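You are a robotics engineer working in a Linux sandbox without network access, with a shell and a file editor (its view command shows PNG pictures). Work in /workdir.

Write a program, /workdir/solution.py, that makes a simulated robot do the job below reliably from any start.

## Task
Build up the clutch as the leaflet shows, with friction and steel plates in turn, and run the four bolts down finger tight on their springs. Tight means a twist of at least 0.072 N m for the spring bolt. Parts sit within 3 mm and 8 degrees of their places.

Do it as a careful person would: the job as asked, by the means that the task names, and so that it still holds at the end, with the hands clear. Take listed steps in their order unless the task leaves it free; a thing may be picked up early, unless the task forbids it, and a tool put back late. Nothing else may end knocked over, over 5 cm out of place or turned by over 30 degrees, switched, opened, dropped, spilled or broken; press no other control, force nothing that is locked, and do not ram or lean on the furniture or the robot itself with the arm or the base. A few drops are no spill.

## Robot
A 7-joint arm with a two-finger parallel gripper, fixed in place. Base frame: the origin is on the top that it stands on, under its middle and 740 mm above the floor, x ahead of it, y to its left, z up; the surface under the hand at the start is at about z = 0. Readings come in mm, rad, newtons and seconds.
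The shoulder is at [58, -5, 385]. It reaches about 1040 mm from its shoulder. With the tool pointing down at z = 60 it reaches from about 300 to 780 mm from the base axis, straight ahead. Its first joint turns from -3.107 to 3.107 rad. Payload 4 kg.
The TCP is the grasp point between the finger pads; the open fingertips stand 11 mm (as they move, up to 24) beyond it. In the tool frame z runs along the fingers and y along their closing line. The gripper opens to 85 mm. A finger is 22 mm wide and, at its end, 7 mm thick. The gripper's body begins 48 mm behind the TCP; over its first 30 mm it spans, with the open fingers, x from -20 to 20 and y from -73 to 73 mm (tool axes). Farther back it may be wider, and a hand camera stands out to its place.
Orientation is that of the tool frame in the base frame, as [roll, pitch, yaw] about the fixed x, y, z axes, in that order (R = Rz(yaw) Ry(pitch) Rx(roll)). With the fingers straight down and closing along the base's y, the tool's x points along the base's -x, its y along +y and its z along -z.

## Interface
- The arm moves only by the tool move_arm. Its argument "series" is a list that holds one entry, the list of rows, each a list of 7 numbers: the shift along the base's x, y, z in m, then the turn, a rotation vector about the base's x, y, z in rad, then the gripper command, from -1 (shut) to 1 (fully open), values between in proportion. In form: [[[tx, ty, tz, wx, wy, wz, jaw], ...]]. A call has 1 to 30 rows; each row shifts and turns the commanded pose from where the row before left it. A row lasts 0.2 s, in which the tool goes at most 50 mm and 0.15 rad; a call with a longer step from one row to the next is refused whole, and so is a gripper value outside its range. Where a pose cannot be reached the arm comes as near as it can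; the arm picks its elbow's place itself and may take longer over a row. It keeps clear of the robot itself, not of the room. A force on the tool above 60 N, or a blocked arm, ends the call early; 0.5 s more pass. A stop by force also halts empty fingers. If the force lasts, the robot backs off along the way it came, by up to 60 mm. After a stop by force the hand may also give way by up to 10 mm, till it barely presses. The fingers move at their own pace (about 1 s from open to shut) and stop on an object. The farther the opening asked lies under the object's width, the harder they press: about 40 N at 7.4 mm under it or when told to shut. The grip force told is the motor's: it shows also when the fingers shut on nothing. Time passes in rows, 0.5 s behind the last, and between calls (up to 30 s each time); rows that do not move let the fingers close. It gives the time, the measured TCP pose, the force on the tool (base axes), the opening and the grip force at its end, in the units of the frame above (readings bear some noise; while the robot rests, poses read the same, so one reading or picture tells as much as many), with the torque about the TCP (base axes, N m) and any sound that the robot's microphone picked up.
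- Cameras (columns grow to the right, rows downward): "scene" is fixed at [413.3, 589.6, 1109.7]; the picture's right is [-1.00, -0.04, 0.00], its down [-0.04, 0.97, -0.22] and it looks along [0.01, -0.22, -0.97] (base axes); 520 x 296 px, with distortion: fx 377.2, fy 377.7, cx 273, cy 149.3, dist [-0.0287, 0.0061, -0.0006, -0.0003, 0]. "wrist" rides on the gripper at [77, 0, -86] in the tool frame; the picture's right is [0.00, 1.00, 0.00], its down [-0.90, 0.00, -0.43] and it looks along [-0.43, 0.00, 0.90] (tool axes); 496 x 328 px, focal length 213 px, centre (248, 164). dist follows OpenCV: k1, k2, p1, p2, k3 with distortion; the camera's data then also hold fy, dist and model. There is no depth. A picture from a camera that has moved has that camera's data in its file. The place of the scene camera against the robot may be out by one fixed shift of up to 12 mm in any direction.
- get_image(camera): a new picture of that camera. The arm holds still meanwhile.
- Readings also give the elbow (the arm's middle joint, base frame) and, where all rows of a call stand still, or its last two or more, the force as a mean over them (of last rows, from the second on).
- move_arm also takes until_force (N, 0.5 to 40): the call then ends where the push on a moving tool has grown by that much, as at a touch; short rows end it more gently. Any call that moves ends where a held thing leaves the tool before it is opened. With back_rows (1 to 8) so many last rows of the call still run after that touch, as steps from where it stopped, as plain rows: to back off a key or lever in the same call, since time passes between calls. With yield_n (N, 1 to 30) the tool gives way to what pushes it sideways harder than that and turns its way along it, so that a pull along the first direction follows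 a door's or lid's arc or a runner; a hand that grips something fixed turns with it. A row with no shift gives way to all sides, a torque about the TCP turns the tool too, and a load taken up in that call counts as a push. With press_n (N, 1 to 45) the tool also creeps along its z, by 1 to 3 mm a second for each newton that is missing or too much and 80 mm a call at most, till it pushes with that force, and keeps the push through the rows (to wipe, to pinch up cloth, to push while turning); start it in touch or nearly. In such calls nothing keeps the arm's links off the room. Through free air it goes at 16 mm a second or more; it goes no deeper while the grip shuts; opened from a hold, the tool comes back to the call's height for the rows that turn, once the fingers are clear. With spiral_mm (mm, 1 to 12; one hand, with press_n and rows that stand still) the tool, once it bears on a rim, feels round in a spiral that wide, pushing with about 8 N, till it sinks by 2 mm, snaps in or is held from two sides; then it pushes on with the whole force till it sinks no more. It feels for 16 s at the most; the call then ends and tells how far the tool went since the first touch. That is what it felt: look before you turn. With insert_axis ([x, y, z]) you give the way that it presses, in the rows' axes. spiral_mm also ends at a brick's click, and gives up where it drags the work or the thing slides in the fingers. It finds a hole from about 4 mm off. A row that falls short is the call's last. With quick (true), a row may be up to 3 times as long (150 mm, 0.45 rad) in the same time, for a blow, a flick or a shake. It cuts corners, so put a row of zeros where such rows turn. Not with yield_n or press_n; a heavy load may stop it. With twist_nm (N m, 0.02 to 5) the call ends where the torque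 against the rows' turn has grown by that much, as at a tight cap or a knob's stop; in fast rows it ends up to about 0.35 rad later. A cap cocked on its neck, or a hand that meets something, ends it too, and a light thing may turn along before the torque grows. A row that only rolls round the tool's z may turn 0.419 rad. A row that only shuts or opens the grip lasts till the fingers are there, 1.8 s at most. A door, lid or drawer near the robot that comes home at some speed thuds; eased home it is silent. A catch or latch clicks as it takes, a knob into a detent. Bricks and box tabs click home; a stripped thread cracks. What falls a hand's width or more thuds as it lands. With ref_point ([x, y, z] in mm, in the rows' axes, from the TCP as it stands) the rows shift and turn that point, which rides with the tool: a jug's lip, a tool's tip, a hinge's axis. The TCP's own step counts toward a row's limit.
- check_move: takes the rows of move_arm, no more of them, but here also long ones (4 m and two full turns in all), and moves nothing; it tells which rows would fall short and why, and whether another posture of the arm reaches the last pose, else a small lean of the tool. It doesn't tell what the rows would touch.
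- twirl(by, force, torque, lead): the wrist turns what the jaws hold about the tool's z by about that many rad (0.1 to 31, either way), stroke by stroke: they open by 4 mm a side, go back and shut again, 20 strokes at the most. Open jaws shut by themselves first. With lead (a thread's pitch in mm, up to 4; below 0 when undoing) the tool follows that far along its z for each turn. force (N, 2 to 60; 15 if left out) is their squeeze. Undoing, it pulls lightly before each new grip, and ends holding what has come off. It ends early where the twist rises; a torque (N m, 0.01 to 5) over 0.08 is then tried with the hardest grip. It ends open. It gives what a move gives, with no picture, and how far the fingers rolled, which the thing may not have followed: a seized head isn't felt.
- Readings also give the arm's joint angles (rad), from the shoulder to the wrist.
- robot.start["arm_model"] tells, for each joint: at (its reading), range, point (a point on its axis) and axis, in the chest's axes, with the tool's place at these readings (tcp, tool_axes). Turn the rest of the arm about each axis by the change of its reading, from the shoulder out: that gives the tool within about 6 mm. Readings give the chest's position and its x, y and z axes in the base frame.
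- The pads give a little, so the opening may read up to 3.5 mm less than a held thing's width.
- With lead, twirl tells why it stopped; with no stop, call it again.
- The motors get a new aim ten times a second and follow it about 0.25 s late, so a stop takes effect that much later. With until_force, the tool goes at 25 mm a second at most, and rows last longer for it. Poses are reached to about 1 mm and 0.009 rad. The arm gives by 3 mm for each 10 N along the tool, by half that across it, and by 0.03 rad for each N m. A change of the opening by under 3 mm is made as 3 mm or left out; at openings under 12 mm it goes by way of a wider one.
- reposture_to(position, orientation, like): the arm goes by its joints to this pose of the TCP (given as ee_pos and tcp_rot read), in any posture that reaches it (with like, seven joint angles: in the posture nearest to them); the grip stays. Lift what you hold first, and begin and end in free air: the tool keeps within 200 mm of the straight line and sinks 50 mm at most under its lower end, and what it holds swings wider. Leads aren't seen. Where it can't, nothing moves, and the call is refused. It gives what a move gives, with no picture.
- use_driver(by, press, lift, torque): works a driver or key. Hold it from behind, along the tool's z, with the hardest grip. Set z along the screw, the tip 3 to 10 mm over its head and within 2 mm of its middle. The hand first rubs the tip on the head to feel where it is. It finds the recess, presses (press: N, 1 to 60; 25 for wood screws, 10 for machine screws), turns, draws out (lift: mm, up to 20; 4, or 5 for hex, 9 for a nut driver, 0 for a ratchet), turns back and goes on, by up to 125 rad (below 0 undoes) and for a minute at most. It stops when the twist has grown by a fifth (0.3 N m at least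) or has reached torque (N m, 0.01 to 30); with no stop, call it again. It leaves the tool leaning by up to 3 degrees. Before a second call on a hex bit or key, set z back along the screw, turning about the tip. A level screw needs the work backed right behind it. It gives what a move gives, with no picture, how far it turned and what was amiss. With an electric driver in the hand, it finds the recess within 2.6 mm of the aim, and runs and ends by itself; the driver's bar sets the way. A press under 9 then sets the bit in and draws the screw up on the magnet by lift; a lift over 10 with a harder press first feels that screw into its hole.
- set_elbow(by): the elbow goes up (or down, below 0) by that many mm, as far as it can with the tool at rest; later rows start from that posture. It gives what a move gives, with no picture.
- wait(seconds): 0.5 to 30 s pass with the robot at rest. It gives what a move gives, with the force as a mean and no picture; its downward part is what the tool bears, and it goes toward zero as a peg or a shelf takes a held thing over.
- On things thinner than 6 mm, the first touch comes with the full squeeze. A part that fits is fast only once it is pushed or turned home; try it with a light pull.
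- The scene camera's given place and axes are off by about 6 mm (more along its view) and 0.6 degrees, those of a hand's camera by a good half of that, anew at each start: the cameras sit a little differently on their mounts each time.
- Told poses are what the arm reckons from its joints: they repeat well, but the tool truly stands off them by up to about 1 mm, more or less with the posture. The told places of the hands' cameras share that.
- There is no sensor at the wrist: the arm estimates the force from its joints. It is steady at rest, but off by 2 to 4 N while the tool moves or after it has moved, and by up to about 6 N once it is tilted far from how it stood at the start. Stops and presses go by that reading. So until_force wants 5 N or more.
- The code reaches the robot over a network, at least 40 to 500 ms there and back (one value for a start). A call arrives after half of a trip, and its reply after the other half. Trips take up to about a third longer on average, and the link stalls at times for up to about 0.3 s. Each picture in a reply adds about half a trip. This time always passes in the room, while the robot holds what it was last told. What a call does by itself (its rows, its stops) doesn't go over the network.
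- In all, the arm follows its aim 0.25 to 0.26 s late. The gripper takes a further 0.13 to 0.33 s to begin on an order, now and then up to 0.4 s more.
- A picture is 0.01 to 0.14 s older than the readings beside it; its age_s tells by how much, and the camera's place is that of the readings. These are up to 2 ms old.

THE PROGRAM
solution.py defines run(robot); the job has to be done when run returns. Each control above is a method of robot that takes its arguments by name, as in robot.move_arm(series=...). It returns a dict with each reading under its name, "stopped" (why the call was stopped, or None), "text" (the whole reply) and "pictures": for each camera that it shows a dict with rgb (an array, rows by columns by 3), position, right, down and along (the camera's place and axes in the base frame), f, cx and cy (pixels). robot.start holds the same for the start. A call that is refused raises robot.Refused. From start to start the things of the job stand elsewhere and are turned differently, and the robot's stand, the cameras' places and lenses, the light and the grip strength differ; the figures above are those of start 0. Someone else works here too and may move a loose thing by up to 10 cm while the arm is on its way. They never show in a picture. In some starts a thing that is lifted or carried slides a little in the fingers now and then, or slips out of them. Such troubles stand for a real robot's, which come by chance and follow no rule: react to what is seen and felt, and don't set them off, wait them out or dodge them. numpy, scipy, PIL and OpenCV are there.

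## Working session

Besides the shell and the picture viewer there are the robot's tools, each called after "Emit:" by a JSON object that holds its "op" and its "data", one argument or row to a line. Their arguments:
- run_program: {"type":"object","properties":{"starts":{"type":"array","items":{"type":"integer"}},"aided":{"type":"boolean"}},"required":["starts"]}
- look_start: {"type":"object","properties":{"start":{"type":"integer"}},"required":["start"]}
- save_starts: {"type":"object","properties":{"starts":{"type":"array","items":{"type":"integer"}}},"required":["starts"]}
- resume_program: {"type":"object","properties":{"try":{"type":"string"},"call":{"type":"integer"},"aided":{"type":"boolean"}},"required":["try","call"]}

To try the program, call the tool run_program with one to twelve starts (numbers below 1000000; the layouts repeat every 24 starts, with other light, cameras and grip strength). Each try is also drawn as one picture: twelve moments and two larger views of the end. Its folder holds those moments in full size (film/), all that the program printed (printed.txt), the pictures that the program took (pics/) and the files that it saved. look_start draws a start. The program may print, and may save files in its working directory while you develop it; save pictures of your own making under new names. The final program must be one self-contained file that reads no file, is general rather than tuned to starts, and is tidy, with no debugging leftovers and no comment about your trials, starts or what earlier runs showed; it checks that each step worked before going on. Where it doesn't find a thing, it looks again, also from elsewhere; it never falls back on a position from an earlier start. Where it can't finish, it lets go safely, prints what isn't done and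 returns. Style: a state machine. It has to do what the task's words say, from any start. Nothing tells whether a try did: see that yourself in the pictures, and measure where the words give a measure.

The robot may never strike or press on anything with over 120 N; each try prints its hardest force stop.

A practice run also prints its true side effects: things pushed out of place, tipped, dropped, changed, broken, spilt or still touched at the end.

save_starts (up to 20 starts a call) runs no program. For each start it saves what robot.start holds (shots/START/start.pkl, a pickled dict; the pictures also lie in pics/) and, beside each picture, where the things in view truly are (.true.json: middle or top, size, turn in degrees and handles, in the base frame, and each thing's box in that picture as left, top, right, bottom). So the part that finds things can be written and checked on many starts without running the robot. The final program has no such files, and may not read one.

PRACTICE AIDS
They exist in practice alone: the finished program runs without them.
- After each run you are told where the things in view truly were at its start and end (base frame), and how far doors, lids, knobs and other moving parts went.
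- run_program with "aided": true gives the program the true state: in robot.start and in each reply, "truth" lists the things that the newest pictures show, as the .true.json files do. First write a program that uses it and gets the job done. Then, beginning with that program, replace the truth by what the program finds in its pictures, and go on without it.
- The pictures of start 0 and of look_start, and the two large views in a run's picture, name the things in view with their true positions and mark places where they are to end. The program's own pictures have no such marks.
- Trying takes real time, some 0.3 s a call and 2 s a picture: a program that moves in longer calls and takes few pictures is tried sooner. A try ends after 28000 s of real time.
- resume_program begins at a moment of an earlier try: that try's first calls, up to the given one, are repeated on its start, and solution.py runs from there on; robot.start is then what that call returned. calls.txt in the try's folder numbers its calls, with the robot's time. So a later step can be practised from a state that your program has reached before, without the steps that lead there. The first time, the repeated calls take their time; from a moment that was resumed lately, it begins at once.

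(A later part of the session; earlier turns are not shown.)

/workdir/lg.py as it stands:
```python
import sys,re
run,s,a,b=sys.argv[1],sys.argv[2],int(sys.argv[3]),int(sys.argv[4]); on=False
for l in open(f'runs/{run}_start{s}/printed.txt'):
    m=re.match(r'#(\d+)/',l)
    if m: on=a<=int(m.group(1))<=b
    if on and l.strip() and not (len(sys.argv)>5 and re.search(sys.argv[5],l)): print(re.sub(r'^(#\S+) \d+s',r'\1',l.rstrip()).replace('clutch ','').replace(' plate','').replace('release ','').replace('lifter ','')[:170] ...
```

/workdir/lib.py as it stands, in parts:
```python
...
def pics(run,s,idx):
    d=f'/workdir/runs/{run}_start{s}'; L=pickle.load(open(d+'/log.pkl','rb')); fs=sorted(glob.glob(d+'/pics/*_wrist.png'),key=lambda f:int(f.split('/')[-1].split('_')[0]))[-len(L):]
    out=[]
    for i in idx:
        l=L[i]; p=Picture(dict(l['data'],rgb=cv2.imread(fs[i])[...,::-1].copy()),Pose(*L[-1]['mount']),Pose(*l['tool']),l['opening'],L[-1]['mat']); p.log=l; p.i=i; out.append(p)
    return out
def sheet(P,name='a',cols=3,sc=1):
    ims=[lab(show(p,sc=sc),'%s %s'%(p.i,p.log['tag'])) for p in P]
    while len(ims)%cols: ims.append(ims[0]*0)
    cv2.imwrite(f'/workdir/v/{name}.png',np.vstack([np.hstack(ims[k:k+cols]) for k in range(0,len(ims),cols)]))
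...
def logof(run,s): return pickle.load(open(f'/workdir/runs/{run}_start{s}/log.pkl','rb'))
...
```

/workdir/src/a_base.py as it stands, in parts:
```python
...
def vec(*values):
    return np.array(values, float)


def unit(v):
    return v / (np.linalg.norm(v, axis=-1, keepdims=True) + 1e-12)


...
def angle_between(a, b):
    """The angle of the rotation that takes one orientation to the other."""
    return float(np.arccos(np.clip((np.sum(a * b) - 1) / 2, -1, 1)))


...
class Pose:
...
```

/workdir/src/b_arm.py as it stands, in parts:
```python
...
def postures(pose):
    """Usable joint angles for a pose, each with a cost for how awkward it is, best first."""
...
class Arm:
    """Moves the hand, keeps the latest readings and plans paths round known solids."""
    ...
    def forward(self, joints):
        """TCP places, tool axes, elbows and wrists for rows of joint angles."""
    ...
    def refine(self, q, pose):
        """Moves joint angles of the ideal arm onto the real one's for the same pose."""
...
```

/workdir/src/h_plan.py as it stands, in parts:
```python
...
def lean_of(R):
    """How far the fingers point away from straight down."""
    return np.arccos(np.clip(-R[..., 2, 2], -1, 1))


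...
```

```bash
cd /workdir && cat lib.py | head -70; ls runs/023_start23 runs/023_start23/film | head -40; tail -5 runs/023_start23/calls.txt | cut -c1-200
```

```text
import glob,pickle,json,time
for _f in sorted(glob.glob('/workdir/src/*.py')): exec(compile(open(_f).read(),_f,'exec'))
from util import mont
def start(s): return pickle.load(open(f'/workdir/shots/{s}/start.pkl','rb'))
def show(pic,pts=None,sc=2,box=None,mask=False,col=(0,255,0)):
    im=pic.rgb.copy()
    if mask: im[...,0]+=60*(1-pic.free)
    im=cv2.resize(np.clip(im,0,255).astype(np.uint8)[...,::-1],None,fx=sc,fy=sc,interpolation=cv2.INTER_CUBIC)
    if pts is not None:
        uv=(pic.project(pts)+.5)*sc-.5
        for u,v in uv:
            if 0<=u<im.shape[1]-1 and 0<=v<im.shape[0]-1: im[int(round(v)),int(round(u))]=col; im[int(round(v)),int(round(u))+(sc>1)-(u>im.shape[1]-3)]=col
        if box:
            m=np.median(uv,0).astype(int); im=cv2.getRectSubPix(im,(2*box,2*box),(float(m[0]),float(m[1])))
    return im
def lab(im,t): cv2.putText(im,str(t),(3,14),0,.45,(0,255,255),1); return im
def loadlog(d,mount=None,keep=lambda l:True):
    L=pickle.load(open(d+'/log.pkl','rb')); fs=sorted(glob.glob(d+'/pics/*_wrist.png'),key=lambda f:int(f.split('/')[-1].split('_')[0]))[-len(L):]
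    cal=[l['basket'] for l in L if 'basket' in l]
    out=[]
    for l,f in zip(L,fs):
        if not keep(l): continue
        data=dict(l['data'],rgb=cv2.imread(f)[...,::-1].copy())
        m=mount or (Pose(*cal[-1][2:]) if cal else Pose(*l['mount']))
        p=Picture(data,m,Pose(*l['tool']),l['opening'],L[-1]['mat']); p.log=l; p.file=f; out.append(p)
    return out,(Pose(*cal[-1][:2]) if cal else None)
np.set_printoptions(suppress=True,linewidth=200)
def loadcal(run):
    P,b=loadlog(run); C=[p for p in P if p.log['tag'] in ('top','cal')][-8:]
    b,sh,m=calibrate(C,b,NO_SHIFT)
    for p in P: p.camera=p.told@m
    return P,b,m
import os
def rundir(s): return sorted(d for d in glob.glob(f'/workdir/runs/*_start{s}') if os.path.basename(d)[:3] in ('009','010','011'))[-1]
def dataset(s):
    P,b=loadlog(rundir(s)); 
    T=[]
    for p in P:
        for t in p.log['truth'] or []:
            if all(t['name']!=u['name'] or flat_distance(t['centre'],u['centre'])>5 for u in T): T.append(t)
    return P,b,T
def ortho(p,pose,hx,hy,z,res):
    x,y=np.meshgrid(np.arange(-hx,hx+1e-6,res),np.arange(hy,-hy-1e-6,-res))
    uv=p.project(pose(np.stack([x,y,0*x+z],-1))).astype(np.float32)
    im=np.clip(cv2.remap(p.rgb,uv,None,cv2.INTER_CUBIC),0,255).astype(np.uint8)[...,::-1].copy()
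    return im
def ticks(im,hx,hy,res,step):
    for v in np.arange(-(hx//step)*step,hx,step): cv2.line(im,(int((v+hx)/res),0),(int((v+hx)/res),8),(0,255,0)); cv2.putText(im,'%d'%v,(int((v+hx)/res)-8,20),0,.35,(0,255,0))
    for v in np.arange(-(hy//step)*step,hy,step): cv2.line(im,(0,int((hy-v)/res)),(8,int((hy-v)/res)),(0,255,0)); cv2.putText(im,'%d'%v,(10,int((hy-v)/res)+4),0,.35,(0,255,0))
    return im
def measure(pics,make,par,free,reaches=(3,2,1.5,1,1),shift=.7):
    par=dict(par); off=np.zeros((len(pics),3))
    for reach in reaches:
        o=make(par); obs=[]
        for p,d in zip(pics,off):
            X=o.points+d; seen=p.sees(X); n,of,v=p.find_edges(X,o.tangents,reach); obs.append((seen&v,p.project(X)+n*of[:,None],n))
        def res(x):
            o=make(dict(par,**dict(zip(free,x)))); D=x[len(free):].reshape(-1,3)
            return np.concatenate([((p.project(o.points+d)-uv)*n).sum(1)[ok] for p,d,(ok,uv,n) in zip(pics,D,obs)]+[D.ravel()*shift*4])
        r=optimize.least_squares(res,np.r_[[par[k] for k in free],off.ravel()],loss='cauchy',f_scale=.4,max_nfev=12); par.update(zip(free,r.x)); off=r.x[len(free):].reshape(-1,3)
    print({k:round(float(par[k]),2) for k in free},'med',np.median(abs(r.fun)).round(2))
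    return par,off
exec(open('/workdir/known.py').read())
def dataset(s):
    k=KNOWN[s]; m=Pose(vec(*k['m'][:3]),rot(k['m'][3:])); P,_=loadlog(rundir(s),m); b=level(*k['b'][:2],0,k['b'][2])
    T=[]
    for p in P:
        for t in p.log['truth'] or []:
            if all(t['name']!=u['name'] or flat_distance(t['centre'],u['centre'])>5 for u in T): T.append(t)
    return P,b,T
runs/023_start23:
calls.txt
ck.pkl
film
film.png
log.pkl
ov.pkl
pics
printed.txt
solution.py

runs/023_start23/film:
00_0s.png
01_68s.png
02_136s.png
03_219s.png
04_346s.png
05_528s.png
06_849s.png
07_1109s.png
08_1395s.png
09_1746s.png
10_2211s.png
11_2697s.png
905 2661.4 s reposture_to
906 2661.5 s get_image
907 2665.5 s reposture_to
908 2665.7 s get_image
909 2696.8 s move_arm
```

View /workdir/runs/023_start23/film.png

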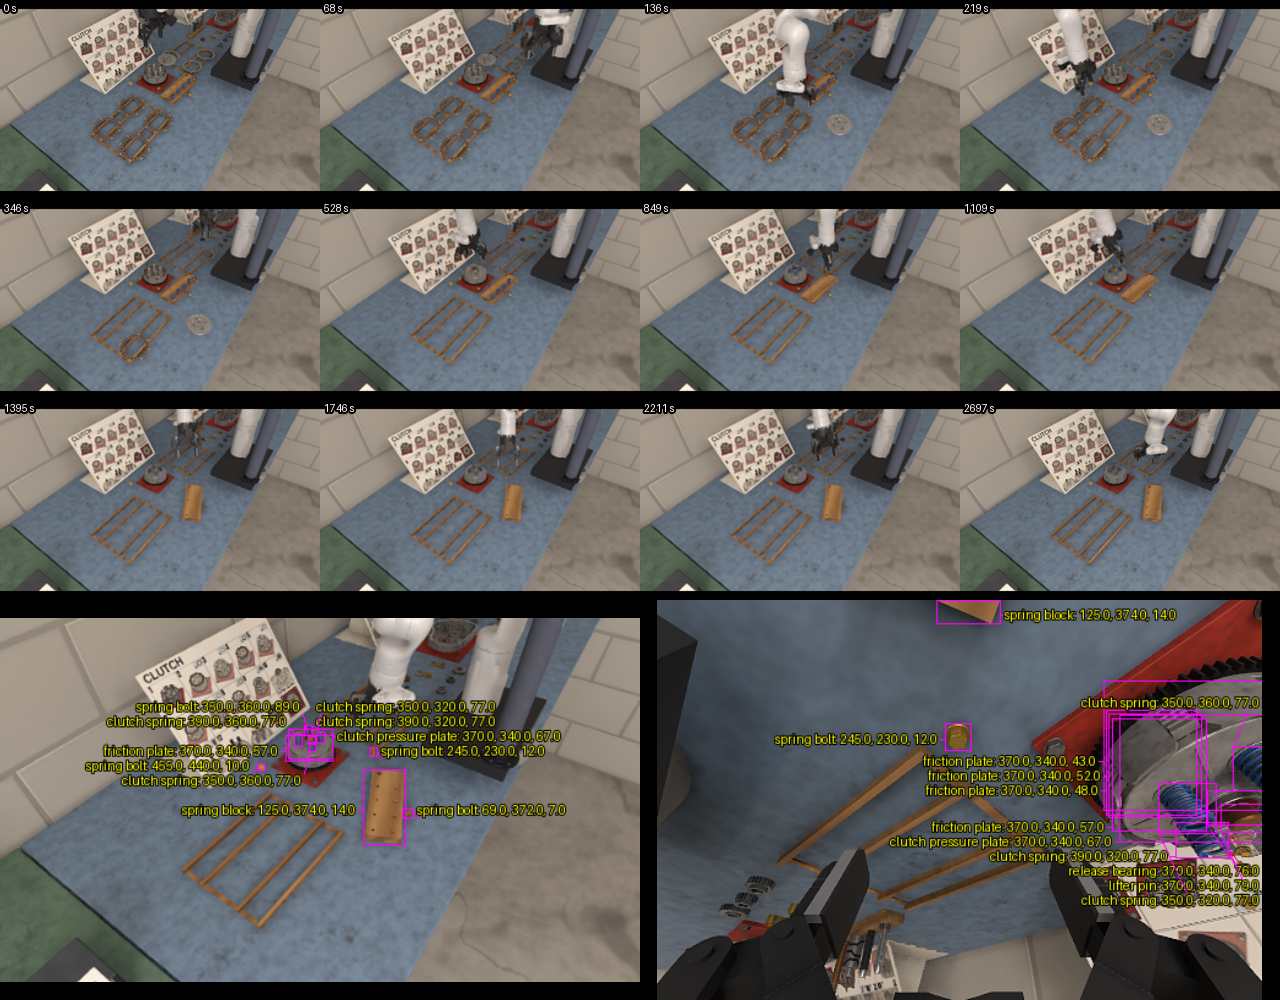

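```bash
cd /workdir && cat > t22.py <<'E'
import pickle,sys,glob
import numpy as np
for d in sorted(glob.glob('runs/023_start*'))+sorted(glob.glob('runs/016_start*')):
    try: L=pickle.load(open(d+'/log.pkl','rb'))
    except Exception as e: print(d,e); continue
    last={}; out=[]
    for i,l in enumerate(L):
        for t in l['truth'] or []:
            n=t['name']
            if n in ('spring block','clutch leaflet','steel plate rest','friction plate rest') or 'basket' in n:
                c=np.r_[t['centre'][:2],t['yaw']]
                if n in last and (np.hypot(*(c-last[n][0])[:2])>2.5 or abs((c-last[n][0])[2])>2 and abs((c-last[n][0])[2])<350): out.append((n,'pic',last[n][1],i,'call',L[last[n][1]]['call'],l['call'],(c-last[n][0]).round(0).tolist(),l['tag']))
                last[n]=(c,i)
    print(d)
    for o in out: print('    ',*o)
E
python t22.py; sed -n '675,700p' runs/023_start23/calls.txt | cut -c1-150
```

```text
runs/023_start13
runs/023_start14
     friction plate rest pic 19 20 call 59 65 [-1.0, 3.0, -1.0] ('pick', 'friction plate', 0)
runs/023_start15
     spring block pic 189 191 call 839 865 [-5.0, 5.0, -2.0] ('inspect', 'bolt', 16)
     spring block pic 241 242 call 1159 1169 [3.0, 0.0, 2.0] ('inspect', 'bolt', 17)
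runs/023_start17
runs/023_start18
     friction plate rest pic 57 58 call 219 225 [3.0, -2.0, 0.0] ('pick', 'friction plate', 6)
     friction plate rest pic 61 62 call 239 247 [3.0, -1.0, 0.0] ('pick', 'friction plate', 6)
runs/023_start2
runs/023_start22
runs/023_start23
runs/023_start3
runs/023_start5
runs/023_start6
     friction plate rest pic 29 30 call 98 104 [1.0, 4.0, -1.0] ('pick', 'friction plate', 2)
     steel plate rest pic 50 51 call 184 192 [-1.0, 4.0, 0.0] ('pick', 'steel plate', 5)
runs/023_start9
runs/016_start0
runs/016_start1
runs/016_start10
runs/016_start11
runs/016_start12
runs/016_start16
runs/016_start19
runs/016_start20
runs/016_start21
runs/016_start4
runs/016_start7
runs/016_start8
     friction plate rest pic 19 20 call 60 68 [-1.0, 5.0, 0.0] ('pick', 'friction plate', 0)
675 1321.3 s move_arm
676 1323.0 s move_arm
677 1324.4 s move_arm
678 1325.7 s move_arm
679 1326.5 s move_arm
680 1326.7 s get_image
681 1327.4 s check_move
682 1329.8 s move_arm
683 1330.7 s move_arm
684 1330.8 s check_move
685 1333.4 s move_arm
686 1334.2 s move_arm
687 1334.4 s check_move
688 1335.9 s move_arm
689 1336.7 s move_arm
690 1336.8 s get_image
691 1338.1 s move_arm
692 1339.1 s move_arm
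693 1340.2 s move_arm
694 1341.5 s move_arm
695 1342.9 s move_arm
696 1343.8 s move_arm
697 1345.6 s move_arm
698 1349.1 s reposture_to
699 1352.2 s reposture_to
700 1355.2 s reposture_to
```

```bash
cd /workdir && sed -n 70,140p lib.py; python - <<'E'
exec(open('/workdir/lib.py').read())
P=pics('023',23,range(150,162)); sheet(P)
E
sed -n '618,675p' runs/023_start23/calls.txt | cut -c1-150 | tr '\n' ';'
```

```text
    return P,b,T
def leaf(s): k=KNOWN[s]; return level(*k['lf'][:2],2,k['lf'][2])
def close(s,run='014',name=None):
    P,b=loadlog(f'/workdir/runs/{run}_start{s}',keep=lambda l:name is None or l['tag'][0]==name); L=pickle.load(open(f'/workdir/runs/{run}_start{s}/log.pkl','rb')); more=[l['more'] for l in L if 'more' in l][0]
    B=Bench(24); B.basket=b; B.leaflet=Pose(*more[:2]); B.block=Pose(*more[2:]); B.overview=[p for p in P if p.log['tag']=='cal']
    G={}
    for p in P:
        if isinstance(p.log['tag'],tuple): G.setdefault(str(p.log['tag']),[]).append(p)
    T=[]
    for p in P:
        for t in p.log['truth'] or []:
            if all(t['name']!=u['name'] or flat_distance(t['centre'],u['centre'])>5 for u in T): T.append(t)
    T+=[t for t in [dict(name=n,centre=c,yaw=y,tilt=t) for n,c,y,t in KNOWN[s]['T']] if all(t['name']!=u['name'] or flat_distance(t['centre'],u['centre'])>5 for u in T)]
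    out=[]
    for Q in G.values():
        kind=[k for k in KINDS if k.name==Q[0].log['tag'][0]][0]; c=vec(*Q[0].log['tag'][1])
        t=[t for t in T if flat_distance(t['centre'],c)<15 and t['name'].split()[-1]==kind.name.split()[-1]]
        out.append((kind,c,Q,t[0] if t else None))
    return B,out
def crop(p,c,half=35,sc=3):
    im=cv2.getRectSubPix(p.rgb[...,::-1].astype(np.uint8).copy(),(2*half,2*half),tuple(map(float,p.project(c))))
    return cv2.resize(im,None,fx=sc,fy=sc,interpolation=cv2.INTER_CUBIC)
def pics(run,s,idx):
    d=f'/workdir/runs/{run}_start{s}'; L=pickle.load(open(d+'/log.pkl','rb')); fs=sorted(glob.glob(d+'/pics/*_wrist.png'),key=lambda f:int(f.split('/')[-1].split('_')[0]))[-len(L):]
    out=[]
    for i in idx:
        l=L[i]; p=Picture(dict(l['data'],rgb=cv2.imread(fs[i])[...,::-1].copy()),Pose(*L[-1]['mount']),Pose(*l['tool']),l['opening'],L[-1]['mat']); p.log=l; p.i=i; out.append(p)
    return out
def sheet(P,name='a',cols=3,sc=1):
    ims=[lab(show(p,sc=sc),'%s %s'%(p.i,p.log['tag'])) for p in P]
    while len(ims)%cols: ims.append(ims[0]*0)
    cv2.imwrite(f'/workdir/v/{name}.png',np.vstack([np.hstack(ims[k:k+cols]) for k in range(0,len(ims),cols)]))
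def state(run,s,call):
    C=pickle.load(open(f'/workdir/runs/{run}_start{s}/ck.pkl','rb')); c=C[max(k for k in C if k<=call)]
    B=Bench(24); B.basket,B.leaflet,B.block,_=[Pose(*x) for x in c['fix']]
    B.parts=[Part([k for k in KINDS if k.name==n][0],Pose(p,R),*m) for n,p,R,*m in c['parts']]; return B
def logof(run,s): return pickle.load(open(f'/workdir/runs/{run}_start{s}/log.pkl','rb'))
def note(*a): pass
618 1220.4 s move_arm;619 1221.5 s move_arm;620 1223.1 s move_arm;621 1224.9 s move_arm;622 1226.2 s move_arm;623 1227.1 s move_arm;624 1227.2 s get_image;625 1232.4 s reposture_to;626 1236.2 s reposture_to;627 1238.1 s reposture_to;628 1238.3 s get_image;629 1239.5 s move_arm;630 1240.5 s move_arm;631 1241.6 s move_arm;632 1242.2 s check_move;633 1245.3 s move_arm;634 1246.2 s move_arm;635 1250.9 s reposture_to;636 1252.3 s reposture_to;637 1253.3 s move_arm;638 1255.2 s move_arm;639 1256.4 s move_arm;640 1257.4 s move_arm;641 1259.3 s move_arm;642 1261.0 s reposture_to;643 1261.1 s get_image;644 1264.4 s reposture_to;645 1264.5 s get_image;646 1268.5 s move_arm;647 1271.0 s reposture_to;648 1271.2 s get_image;649 1272.4 s move_arm;650 1273.4 s move_arm;651 1274.5 s move_arm;652 1276.1 s move_arm;653 1277.5 s move_arm;654 1278.8 s move_arm;655 1279.6 s move_arm;656 1279.8 s get_image;657 1287.1 s reposture_to;658 1288.1 s move_arm;659 1289.2 s move_arm;660 1291.0 s move_arm;661 1292.5 s move_arm;662 1293.6 s move_arm;663 1295.4 s move_arm;664 1297.0 s reposture_to;665 1301.5 s reposture_to;666 1304.1 s reposture_to;667 1305.1 s reposture_to;668 1305.3 s get_image;669 1308.5 s reposture_to;670 1308.6 s get_image;671 1314.7 s move_arm;672 1319.0 s reposture_to;673 1320.1 s reposture_to;674 1320.2 s get_image;675 1321.3 s move_arm;
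```

View /workdir/v/a.png

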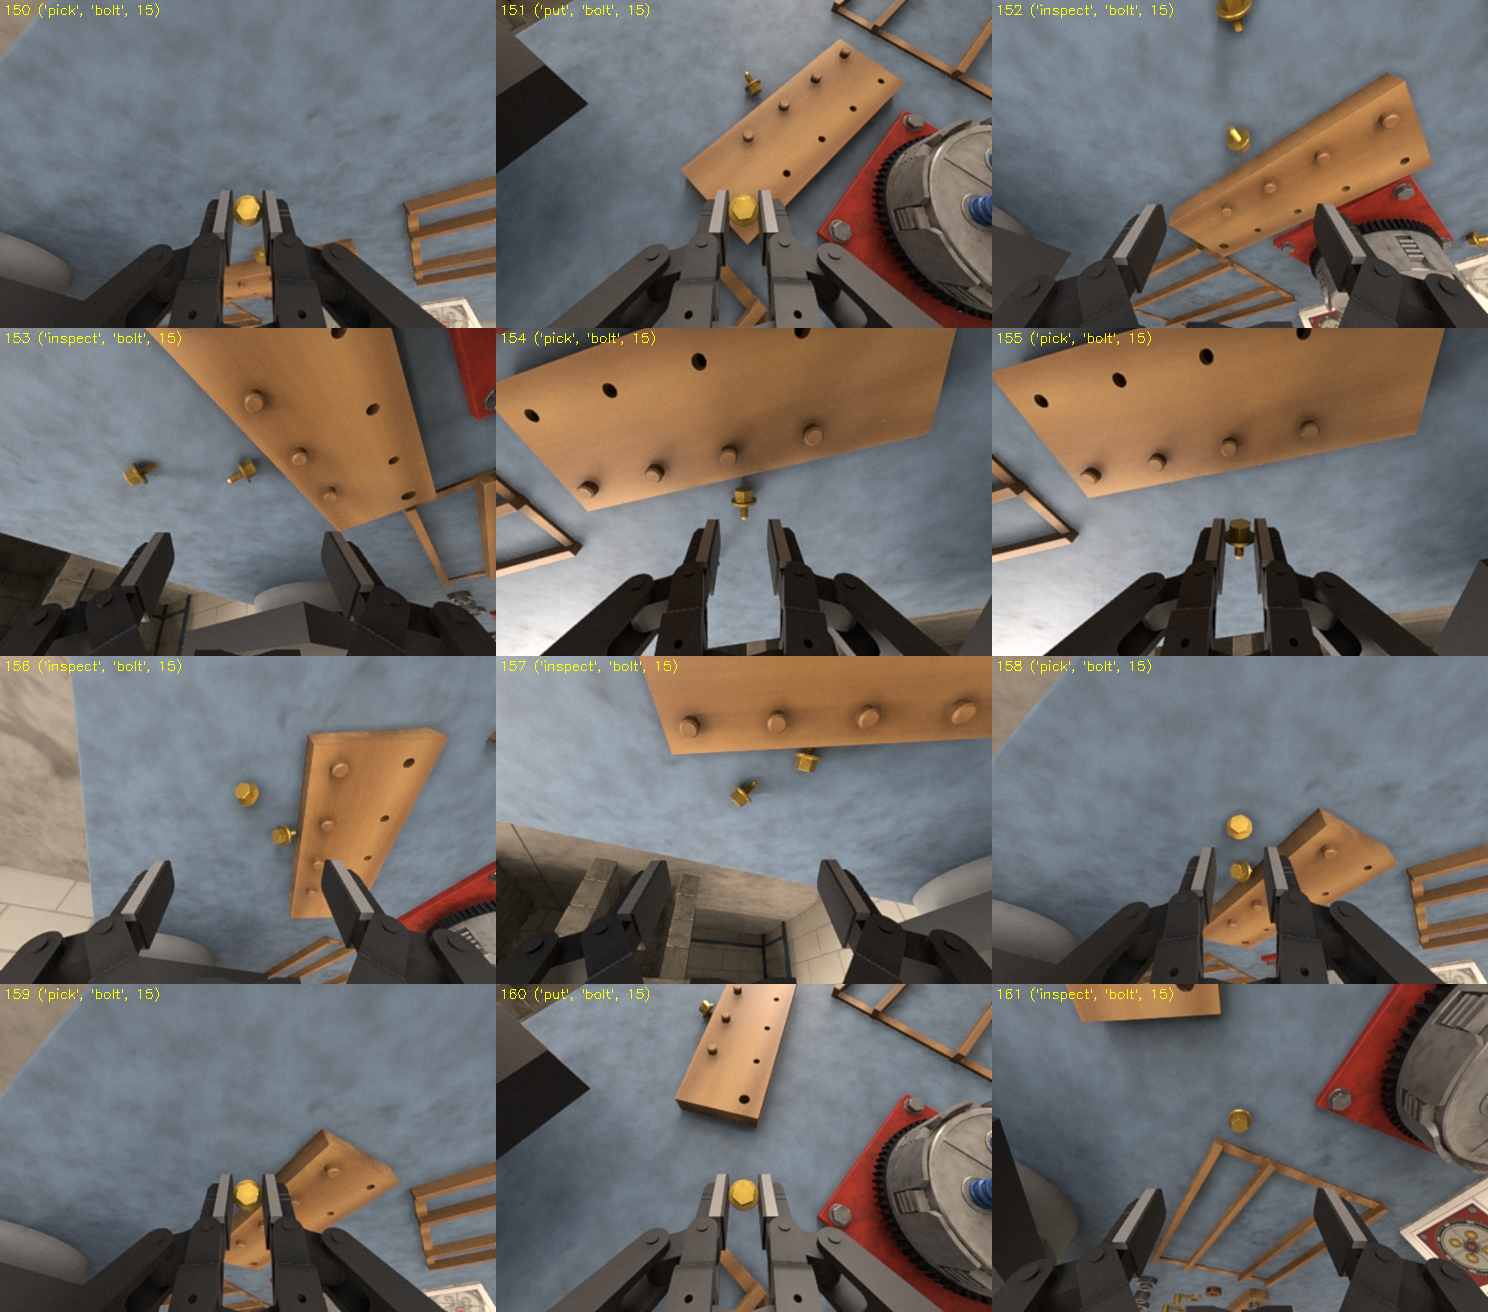

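```bash
cd /workdir && python lg.py 023 22 425 470 | cut -c1-220; grep -A1 'did not arrive' runs/023_start22/printed.txt | cut -c1-400; sed -n '436,448p' runs/023_start22/calls.txt; python lg.py 023 6 430 470 | cut -c1-220; grep 'was blocked' runs/023_start6/printed.txt; cat mock.py
```

```text
#431/116 measure bolt 2 0.87 [91.6 1.1 8.0] 61.00
#431/116 ===== 14 bolt [91.6 1.1 8.0] tilt 61 2
#431/116 plan bench 61.00 w 19.03 29.03 lean 15.00 [-0.0 -0.0 18.5] t 5.66
#435/117 hover bolt 0.86 [-0.0 -0.2 0.0 | 0.0 -0.0 -0.0]
#439/117 grip 18.70 19.03 [-0.1 0.2 0.3 | 0.1 0.2 -0.2]
#442/118 hold bolt 2 0.74 0.74 [-0.8 0.7 0.1 | 0.0 0.0 0.0] 18.70
#444/118 !! put ('bolt', 14) tcp [44.3 15.7 102.7] w 0.00 the force on the tool passed its limit at 70 N (the readings are from after the
Trouble: the arm did not arrive: the force on the tool passed its limit at 70 N (the readings are from after the stop); the commanded pose is now the measured one
#451/118 down False [-0.2 -0.1 0.6 | -0.0 -0.0 -0.1] [0.5 -1.0 -3.0]
#458/120 measure bolt 2 0.00 [-126.7 269.7 -0.4] 0.00
#460/121 measure bolt 3 0.00 [-126.1 269.8 8.0] 61.00
#462/122 measure bolt 2 0.00 [-129.1 265.5 -0.1] 0.00
#462/122 !! inspect ('bolt', 14) tcp [-125.1 268.2 86.7] w 85.10
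Trouble: the bolt is not where it was thought to be
#467/124 measure bolt 2 0.83 [-87.8 96.9 8.0] 61.00
#467/124 ===== 14 bolt [-87.8 96.9 8.0] tilt 61 2
      T spring bolt [-87.1 97.2 7.0] yaw 108 tilt 61
#467/124 plan bench 61.00 w 22.79 32.79 lean 15.00 [7.0 0.0 17.0] t 6.90
Trouble: the arm did not arrive: the force on the tool passed its limit at 70 N (the readings are from after the stop); the commanded pose is now the measured one
#451/118 913s down False [-0.2 -0.1 0.6 | -0.0 -0.0 -0.1] [0.5 -1.0 -3.0]
436 887.3 s move_arm
437 888.7 s move_arm
438 890.6 s move_arm
439 892.4 s move_arm
440 893.9 s move_arm
441 895.3 s move_arm
442 895.7 s get_image
443 898.4 s reposture_to
444 900.5 s reposture_to
445 901.8 s move_arm
446 903.8 s reposture_to
447 906.0 s reposture_to
448 908.1 s reposture_to
#431/112 seat spring 0.70 0 [-0.3 0.1 -0.9 | 1.2 -0.3 0.1]
#431/112 check spring True False choose
#437/114 measure bolt 2 0.87 [-96.2 73.7 10.1] 110.00
#437/114 ===== 14 bolt [-96.2 73.7 10.1] tilt 110 2
      T spring bolt [-96.2 72.6 10.0] yaw 8 tilt 107
#437/114 plan bench 61.00 w 19.00 29.00 lean 5.00 [-0.0 0.0 17.0] t 2.23
#440/115 hover bolt 0.89 [0.4 -0.1 0.0 | -0.0 0.0 0.5]
#443/115 grip 18.40 19.00 [-0.3 0.1 -0.5 | 0.1 -0.1 -0.2]
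#446/116 hold bolt 2 0.90 0.90 [0.0 -1.3 0.1 | 0.0 0.0 0.0] 18.40
#447 REFUSED [1.0, 0.84, -0.02, 1.89, 0.16, 0.48, 0.55] [1.16, 0.91, 0.0, 2.12, 1.58, -0.76, -0.18] [294.0, 349.0, 70.0] [18.0, 446.0, 110.0] True  it found no way there;
#449/116 !! put ('bolt', 14) tcp [-31.3 88.6 58.3] w 18.80 stopped in row 7: the arm was blocked; the commanded pose is now the measured on
Trouble: a move was stopped: stopped in row 7: the arm was blocked; the commanded pose is now the measured one
#453 REFUSED [1.04, 0.64, -0.01, 1.96, -0.08, 0.38, 1.12] [1.16, 0.8, 0.0, 2.13, 1.68, -0.77, -0.32] [280.0, 411.0, 151.0] [18.0, 446.0, 150.0] True  it found no way ther
#461/116 down False [-0.2 -0.4 -0.5 | 0.1 0.1 -0.2] [0.4 3.1 0.6]
#449/116 790s !! put ('bolt', 14) tcp [-31.3 88.6 58.3] w 18.80 stopped in row 7: the arm was blocked; the commanded pose is now the measured on
Trouble: a move was stopped: stopped in row 7: the arm was blocked; the commanded pose is now the measured one
# kinematic mock of the robot: tests the flow of the states and the planner on the parts seen at a start
import sys
exec(open('lib.py').read())
VERB=len(sys.argv)>3
def note(*a): pass
class Fake:
    class Refused(Exception): pass
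    def __init__(s,st): s.start=st; s.r={k:v for k,v in st.items() if k!='pictures'}; s.r['stopped']=None; s.w=0; s.n=0
    def setpose(s,P,like=None):
        q=s.job.arm.refine(vec(*(like if like is not None else s.r['joint angles'])),P); s.n+=1
        s.r=dict(s.r,ee_pos=P.p.tolist(),tcp_rot=Rotation.from_matrix(P.R).as_euler('xyz').tolist(),stopped=None); s.r['joint angles']=q.tolist(); return s.r
    def reposture_to(s,position,orientation,like): return s.setpose(Pose(vec(*position),Rotation.from_euler('xyz',orientation).as_matrix()),like)
    def move_arm(s,series,**k):
        P=s.job.arm.pose; assert len(series[0])<=30
        for r in series[0]: P=P.nudged(vec(*r[:6])*[1e3,1e3,1e3,1,1,1]); assert np.linalg.norm(r[:3])<.0501 and np.linalg.norm(r[3:6])<.15
        if k.get('until_force')==14: s.r=dict(s.r,stopped='force'); return s.r
        s.setpose(P); w=42.5*(r[6]+1); s.r['grip_width']=w if w>1 else s.job.grip.pinch.width; return s.r
    def check_move(s,**k): return {}
    def twirl(s,**k): s.w+=1; s.r=dict(s.r,stopped='torque asked' if s.w%7 in (6,0) else None,grip_width=20); s.r['fingers rolled']=8; return s.r
run_,s=sys.argv[1],int(sys.argv[2])
B,out=close(s,run_); B.take_stock(B.overview)
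for kind,c,Q,t in out:
    if B.loose(kind): part=min(B.loose(kind),key=lambda p:flat_distance(p.middle,c)); B.measure(part,Q)
r=Fake(start(s)); job=r.job=Job(r); job.bench.__dict__.update(B.__dict__); B=job.bench
Eyes.snap=lambda self:B.overview[0]; Eyes.drift=lambda *a:NO_SHIFT
def refit(kind,pics,pose,*a): return pose,.9
def measure(self,part,pics): part.measured=True; return True
Bench.measure=measure; Bench.find_on_seat=lambda self,part,p:part.pose; Bench.clutter=lambda self,p,place,f=Bench.clutter:f(self,B.overview,place)
_plan=Job.plan
def plan(self):
    t0=time.time(); n=_plan(self); g=self.grip; print(self.part.kind.name[:3],round(np.degrees(self.part.pose.tilt)),'>',self.target.name[:3],'l%.0f'%np.degrees(lean_of(g.start.R@g.hold.R)),'%.0fs'%(time.time()-t0) if time.time()-t0>3 else '',end='| '); return n
Job.plan=plan
job.run(job.choose); print('calls',r.n)
```

```bash
cd /workdir && cat > t23.py <<'E'
exec(open('/workdir/lib.py').read())
class Rb:
    def __init__(s,st): s.start=st
D=[]
for s in (2,3,5,6,9,13,14,15,17,22,23):
    C=pickle.load(open(f'runs/023_start{s}/ck.pkl','rb')); arm=Arm(Rb(list(C.values())[0]['model']),None)
    L=logof('023',s); calls=[l.split() for l in open(f'runs/023_start{s}/calls.txt')]
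    gi=[k for k,c in enumerate(calls) if c[-1]=='get_image']
    gi=gi[-len(L):]
    for i,(l,k) in enumerate(zip(L,gi)):
        if calls[k-1][-1]!='reposture_to': continue
        pose=Pose(*l['tool']); c=[arm.refine(q,pose) for _,q in postures(pose)]
        if not c: continue
        d=[np.abs(q-l['q']).max() for q in c]; j=int(np.argmin(d))
        D.append((d[j],s,i,l['q'],c[j]))
d=np.array([x[0] for x in D]); print(len(d),np.percentile(d,[10,50,75,90,95,99,100]).round(3))
for x in sorted(D,key=lambda x:-x[0])[:25]: print('%.2f'%x[0],x[1],x[2],x[3].round(2),x[4].round(2))
E
python t23.py
```

```text
2226 [0.004 0.014 0.023 0.034 0.043 0.076 0.189]
0.19 15 174 [ 1.44  0.77 -0.01  2.4  -0.14 -0.04 -0.44] [ 1.44  0.77 -0.    2.41  0.05 -0.04 -0.63]
0.14 22 234 [-1.89  0.3  -1.99  2.39  0.1   1.03  2.15] [-2.03  0.24 -2.06  2.39  0.05  1.03  2.27]
0.12 15 11 [-1.55  0.3  -2.    2.39  0.11  1.03  2.2 ] [-1.67  0.24 -2.05  2.39  0.06  1.03  2.3 ]
0.12 22 235 [-0.79  0.06 -0.12  2.2  -0.09  0.9   1.91] [-0.67  0.06  0.    2.2  -0.1   0.9   1.92]
0.11 3 11 [-1.84  0.3  -2.12  2.39  0.22  0.96  1.93] [-1.96  0.26 -2.18  2.39  0.17  0.95  2.01]
0.11 3 176 [ 0.77  0.74  0.03  2.15 -1.12  0.12 -1.6 ] [ 0.75  0.74  0.    2.15 -1.01  0.11 -1.71]
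0.11 22 89 [-0.25  0.68  0.02  2.32 -0.09  0.14 -0.43] [-0.26  0.68 -0.    2.32  0.02  0.14 -0.54]
0.11 23 11 [1.25 0.01 0.11 2.28 0.04 0.91 0.4 ] [1.14 0.02 0.   2.28 0.04 0.91 0.41]
0.11 14 82 [-0.48  0.74 -0.02  2.3   0.11  0.1   0.88] [-0.47  0.74 -0.    2.3   0.    0.1   0.99]
0.10 5 11 [ 1.07  0.01 -0.1   2.26 -0.09  0.91  2.03] [ 1.17  0.01  0.    2.26 -0.09  0.91  2.04]
0.10 6 11 [ 1.09  0.02 -0.1   2.25 -0.09  0.91  2.01] [ 1.19  0.01  0.    2.25 -0.1   0.91  2.01]
0.10 13 13 [ 0.41  0.13 -0.1   2.13 -0.09  0.92  1.9 ] [ 0.5   0.12  0.    2.13 -0.1   0.91  1.92]
0.10 23 200 [ 0.88  0.69 -0.02  2.37  1.07  0.08  1.31] [ 0.89  0.69 -0.    2.37  0.98  0.06  1.4 ]
0.10 15 184 [ 1.39  0.89 -0.06  1.81 -0.29  0.48  1.98] [ 1.43  0.89  0.    1.81 -0.38  0.5   2.06]
0.09 23 10 [ 1.46  0.22 -0.09  2.   -0.06  0.86  0.84] [ 1.54  0.22  0.    2.01 -0.08  0.86  0.87]
0.09 13 223 [ 1.52  0.86 -0.05  1.92 -0.36  0.4   1.93] [ 1.55  0.86  0.    1.92 -0.45  0.41  2.01]
0.09 15 10 [ 1.48  0.11 -0.09  2.15 -0.09  0.89  1.64] [ 1.55  0.11  0.    2.15 -0.1   0.89  1.65]
0.09 9 220 [-0.77  0.04  0.09  2.26  0.07  0.89  0.82] [-0.86  0.04  0.    2.26  0.07  0.89  0.82]
0.08 23 224 [ 0.88  0.69 -0.02  2.37  1.07  0.07  1.36] [ 0.9   0.69 -0.    2.37  0.99  0.06  1.44]
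0.08 3 189 [ 0.13  0.72  0.02  2.26 -0.07  0.17 -0.31] [ 0.12  0.72  0.    2.26  0.01  0.16 -0.39]
0.08 14 11 [-1.89  0.28 -1.95  2.35  0.24  0.88  0.96] [-1.97  0.24 -1.98  2.35  0.19  0.87  1.04]
0.08 22 66 [ 0.32  0.65  0.05  2.1   0.67  0.32 -1.69] [ 0.27  0.65 -0.    2.1   0.75  0.34 -1.77]
0.08 3 96 [ 0.18  0.72  0.02  2.28 -0.08  0.16 -1.14] [ 0.17  0.71  0.    2.28 -0.    0.15 -1.22]
0.08 2 11 [-0.09  0.05  0.08  2.33  0.14  0.94  0.47] [-0.16  0.06  0.    2.33  0.14  0.95  0.46]
0.07 22 11 [ 0.77  0.16 -0.07  2.21  0.1   0.98  0.28] [0.83 0.15 0.   2.21 0.09 0.98 0.29]
```

```bash
cd /workdir && cat > t24.py <<'E'
exec(open('/workdir/lib.py').read())
import re
class Rb:
    def __init__(s,st): s.start=st
A=[];Rf=[]
def feat(arm,a,b):
    p,R,e,w=arm.forward(np.linspace(a,b,41)); ch=np.linspace(p[0],p[-1],41); d=unit(p[-1]-p[0]); t=np.clip((p-p[0])@d,0,np.linalg.norm(p[-1]-p[0]))
    return np.linalg.norm(p-ch,axis=1).max(),np.linalg.norm(p-p[0]-t[:,None]*d,axis=1).max(),min(p[0,2],p[-1,2])-p[:,2].min(),p[:,2].min(),np.degrees(lean_of(R).max()),np.degrees(max(lean_of(R[[0,-1]]))),np.linalg.norm(p[-1]-p[0]),np.degrees(angle_between(R[0],R[-1]))
for s in (2,3,5,6,9,13,14,15,17,22,23):
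    C=pickle.load(open(f'runs/023_start{s}/ck.pkl','rb')); arm=Arm(Rb(list(C.values())[0]['model']),None)
    L=logof('023',s); calls=[l.split() for l in open(f'runs/023_start{s}/calls.txt')]
    gi=[k for k,c in enumerate(calls) if c[-1]=='get_image'][-len(L):]
    for i in range(1,len(L)):
        k=gi[i]
        if k-gi[i-1]==2 and calls[k-1][-1]=='reposture_to':
            A.append((s,i,L[i-1]['q'],L[i]['q'],L[i]['time']-L[i-1]['time'],feat(arm,L[i-1]['q'],L[i]['q'])))
    for l in open(f'runs/023_start{s}/printed.txt'):
        if 'REFUSED' in l:
            v=[vec(*eval(x)) for x in re.findall(r'\[[^\]]*\]',l)]; Rf.append((s,l.split()[0],v[0],v[1],0,feat(arm,v[0],v[1])))
pickle.dump((A,Rf),open('rp.pkl','wb'))
print('refused')
for x in Rf: print(x[0],x[1],np.round(x[5]).astype(int),'q6',x[2][5],x[3][5],'dq',(x[3]-x[2]).round(1))
print(len(A))
E
python t24.py; python - <<'E'
import pickle,numpy as np,cv2
A,R=pickle.load(open('/workdir/rp.pkl','rb'))
im=np.full((600,900,3),255,np.uint8)
for s,i,a,b,t,f in A:
    c=(0,0,255) if a[5]*b[5]<0 else (0,0,0)
    cv2.circle(im,(int(np.abs(b-a).max()*160),int(599-t*50)),2,c,-1)
cv2.imwrite('/workdir/v/a.png',im)
E
```

```text
refused
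2 #466 [ 79  77   0 109  18  15 267  47] q6 0.41 -0.21 dq [-1.  -0.   0.   0.1  1.4 -0.6 -1.2]
2 #480 [ 52  47  10 101  46  46 318 106] q6 0.61 0.84 dq [ 2.2 -0.2  1.2 -0.5 -0.7  0.2 -2.1]
2 #504 [127  72   7  64  39  39 145  65] q6 0.49 -0.7 dq [ 0.6  0.1 -0.  -0.  -1.8 -1.2  0.5]
2 #535 [ 21  17   0  65  22  22 142  27] q6 0.41 -0.16 dq [-0.1  0.1 -0.2  0.2 -0.4 -0.6  0.2]
2 #849 [118 106  28 121  46  46  26  70] q6 -0.81 0.5 dq [-0.2 -0.2  0.6 -0.   1.5  1.3 -1.8]
2 #933 [ 47  17   1  59  39  39 266  47] q6 0.13 -0.69 dq [ 0.2 -0.1  0.   0.5 -0.8 -0.8  0.3]
3 #859 [134  95  27  40  39  39  90  50] q6 0.59 -0.71 dq [-0.5  0.1  0.   0.3  1.6 -1.3 -1. ]
3 #892 [ 61  43   2 153  45  45 269  51] q6 -0.94 0.08 dq [ 0.7  0.1 -0.  -0.4 -0.9  1.   0.4]
3 #919 [ 63  43  13 162  46  46 252  51] q6 0.09 -0.91 dq [-0.7 -0.   0.   0.3  1.  -1.  -0.5]
5 #25 [ 22  15   0 296   5   5 231   0] q6 1.52 1.05 dq [ 0.1 -0.5  0.   1.  -0.  -0.5 -0.1]
5 #505 [71 66 19 52 39 39 45 50] q6 0.72 -0.68 dq [-0.3 -0.1  0.4  0.4  0.7 -1.4 -0.2]
5 #537 [ 55  54  23  86  46  46 124  37] q6 0.27 -0.81 dq [-0.4  0.1  0.5  0.2  0.7 -1.1 -0.3]
5 #654 [115 103  23  48  56  56 173  86] q6 -0.33 1.18 dq [-1.1  0.3  0.1 -0.4  1.   1.5 -0.9]
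5 #760 [ 41  37   0  78  30  30 185  49] q6 -0.66 0.25 dq [-0.5  0.2  0.2 -0.2  0.6  0.9 -0.5]
5 #874 [ 53  52  22  89  45  45 118  37] q6 0.26 -0.79 dq [-0.4  0.1  0.5  0.2  0.7 -1.  -0.4]
6 #25 [ 23  16   0 296   5   5 228   0] q6 1.55 1.05 dq [ 0.1 -0.5  0.   1.  -0.  -0.5 -0.1]
6 #447 [133 109   9  60  44  44 295  70] q6 0.48 -0.76 dq [ 0.2  0.1  0.   0.2  1.4 -1.2 -0.7]
6 #453 [139 101   8 140  44  44 265  50] q6 0.38 -0.77 dq [ 0.1  0.2  0.   0.2  1.8 -1.2 -1.4]
6 #486 [ 60  54  24 124  46  46 160  40] q6 0.34 -0.82 dq [-0.4  0.   0.5  0.4  0.7 -1.2 -0.4]
6 #597 [ 63  51  11 100  31  31 220  45] q6 -0.78 0.37 dq [-0.4  0.   0.5 -0.   0.7  1.2 -0.7]
6 #701 [ 39  31   0  81  32  32 162  48] q6 -0.69 0.25 dq [-0.4  0.1  0.3 -0.1  0.6  0.9 -0.6]
6 #795 [53 49 15 57 39 39 85 54] q6 0.64 -0.67 dq [-0.4 -0.   0.5  0.1  0.6 -1.3 -0.4]
6 #826 [ 57  52  26 123  46  46 156  40] q6 0.33 -0.81 dq [-0.4  0.   0.5  0.3  0.7 -1.1 -0.4]
9 #737 [135  97  13  54  39  39  83  55] q6 0.53 -0.74 dq [-0.6  0.2  0.  -0.   1.8 -1.3 -0.8]
13 #29 [ 22  18   0 297   5   5 230   0] q6 1.5 1.04 dq [ 0.2 -0.5  0.   1.  -0.  -0.5 -0.1]
13 #601 [120 120  14  55  49  49  49  49] q6 0.42 -0.85 dq [-0.6  0.1  0.   0.3  1.5 -1.3 -0.9]
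13 #632 [ 40  30   0  70  46  46 183  36] q6 0.04 -0.85 dq [-0.5 -0.1  0.2  0.3  0.7 -0.9 -0.3]
13 #705 [ 29  29   0  88  21  21 112  65] q6 0.76 0.52 dq [ 0.  -0.5  0.5  0.1 -1.  -0.2  0.2]
13 #777 [142 120  11  59  39  39  73  92] q6 0.63 -0.67 dq [-0.3 -0.   0.   0.4  1.6 -1.3  0. ]
13 #807 [ 41  28   0 108  46  46 213  35] q6 0.0 -0.91 dq [-0.5 -0.2  0.2  0.3  0.7 -0.9 -0.2]
13 #910 [ 55  48   7 103  26  26 166  45] q6 -0.7 0.35 dq [-0.4 -0.   0.5 -0.   0.7  1.  -0.7]
13 #923 [ 82  76  31 133  61  61 253  46] q6 -0.86 0.03 dq [ 0.1 -0.3  0.2  0.   1.2  0.9 -1.3]
14 #638 [80 73 23 43 39 39 95 49] q6 0.46 -0.67 dq [ 0.4  0.2 -0.   0.1 -1.1 -1.1  0.7]
14 #761 [137 137  25  85  39  39   3  51] q6 -0.64 0.8 dq [-0.6 -0.  -0.  -0.4  1.4  1.4 -1. ]
14 #858 [ 73  57  11  59  29  29 126  51] q6 0.38 -0.59 dq [-0.8 -0.  -0.  -0.2  1.2 -1.  -0.7]
15 #528 [ 71  64   0 112  30  30 293  43] q6 -0.8 0.18 dq [-0.8  0.1  0.2  0.   0.8  1.  -0.6]
15 #639 [ 42  12   6  61  30  30 170  36] q6 -0.6 0.24 dq [-0.1  0.1  0.2 -0.2  0.7  0.8 -0.5]
15 #671 [ 54  52   0 115  30  30 217  48] q6 -0.72 0.25 dq [-0.7  0.1  0.3 -0.1  0.7  1.  -0.5]
15 #780 [ 58  54   0 113  30  30 232  46] q6 -0.72 0.24 dq [-0.7  0.1  0.3 -0.1  0.8  1.  -0.5]
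15 #841 [ 51  51  11  98  22  22 152  47] q6 -0.63 0.41 dq [-0.5 -0.   0.5 -0.   0.7  1.  -0.6]
15 #879 [123 122  24  49  46  46  21  67] q6 -0.3 0.99 dq [-0.8  0.3  0.  -0.5  1.4  1.3 -0.2]
15 #961 [ 57  52   0 114  30  30 224  45] q6 -0.73 0.24 dq [-0.7  0.1  0.3 -0.1  0.8  1.  -0.5]
15 #1092 [ 73  54  33 166  46  46 242  50] q6 -0.9 0.36 dq [ 0.4  0.  -0.6 -0.3 -0.9  1.3  0.5]
15 #1119 [88 66 12 58 39 39 77 49] q6 0.49 -0.68 dq [-0.4  0.   0.   0.3  1.1 -1.2 -0.7]
15 #1152 [ 93  80  27 173  46  46 259  43] q6 0.29 -0.9 dq [-0.5  0.   0.6  0.3  1.1 -1.2 -0.6]
17 #463 [114 114  10  59  39  39  44  54] q6 0.52 -0.69 dq [-0.6  0.   0.   0.3  1.5 -1.2 -0.5]
17 #494 [ 48  41   0 103  46  46 240  34] q6 -0.01 -0.94 dq [-0.6 -0.2  0.3  0.2  0.8 -0.9 -0.3]
22 #602 [108 106  12  58  39  39  43  50] q6 0.57 -0.68 dq [ 0.6 -0.  -0.   0.4 -1.3 -1.2  0.5]
22 #913 [ 48  45   2  87  29  29 341  43] q6 0.17 -0.49 dq [-0.2 -0.1  0.   0.3 -0.6 -0.7  0.6]
22 #1093 [ 66  54   3  78  45  45 287  68] q6 -0.89 0.02 dq [-0.1 -0.   0.  -0.2  1.1  0.9 -0.1]
23 #488 [ 43  34   0  84  30  30 109  42] q6 -0.21 0.55 dq [-0.6  0.2 -0.  -0.3  0.8  0.8 -0.6]
23 #633 [ 51  31   0 153  46  46 259  48] q6 -1.02 -0.08 dq [ 0.7  0.1 -0.  -0.2 -1.   0.9  0.4]
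23 #683 [ 61  51   3  70  24  24 276  36] q6 0.82 -0.08 dq [-0.7 -0.1  0.2  0.2  0.8 -0.9 -0.2]
1119
```

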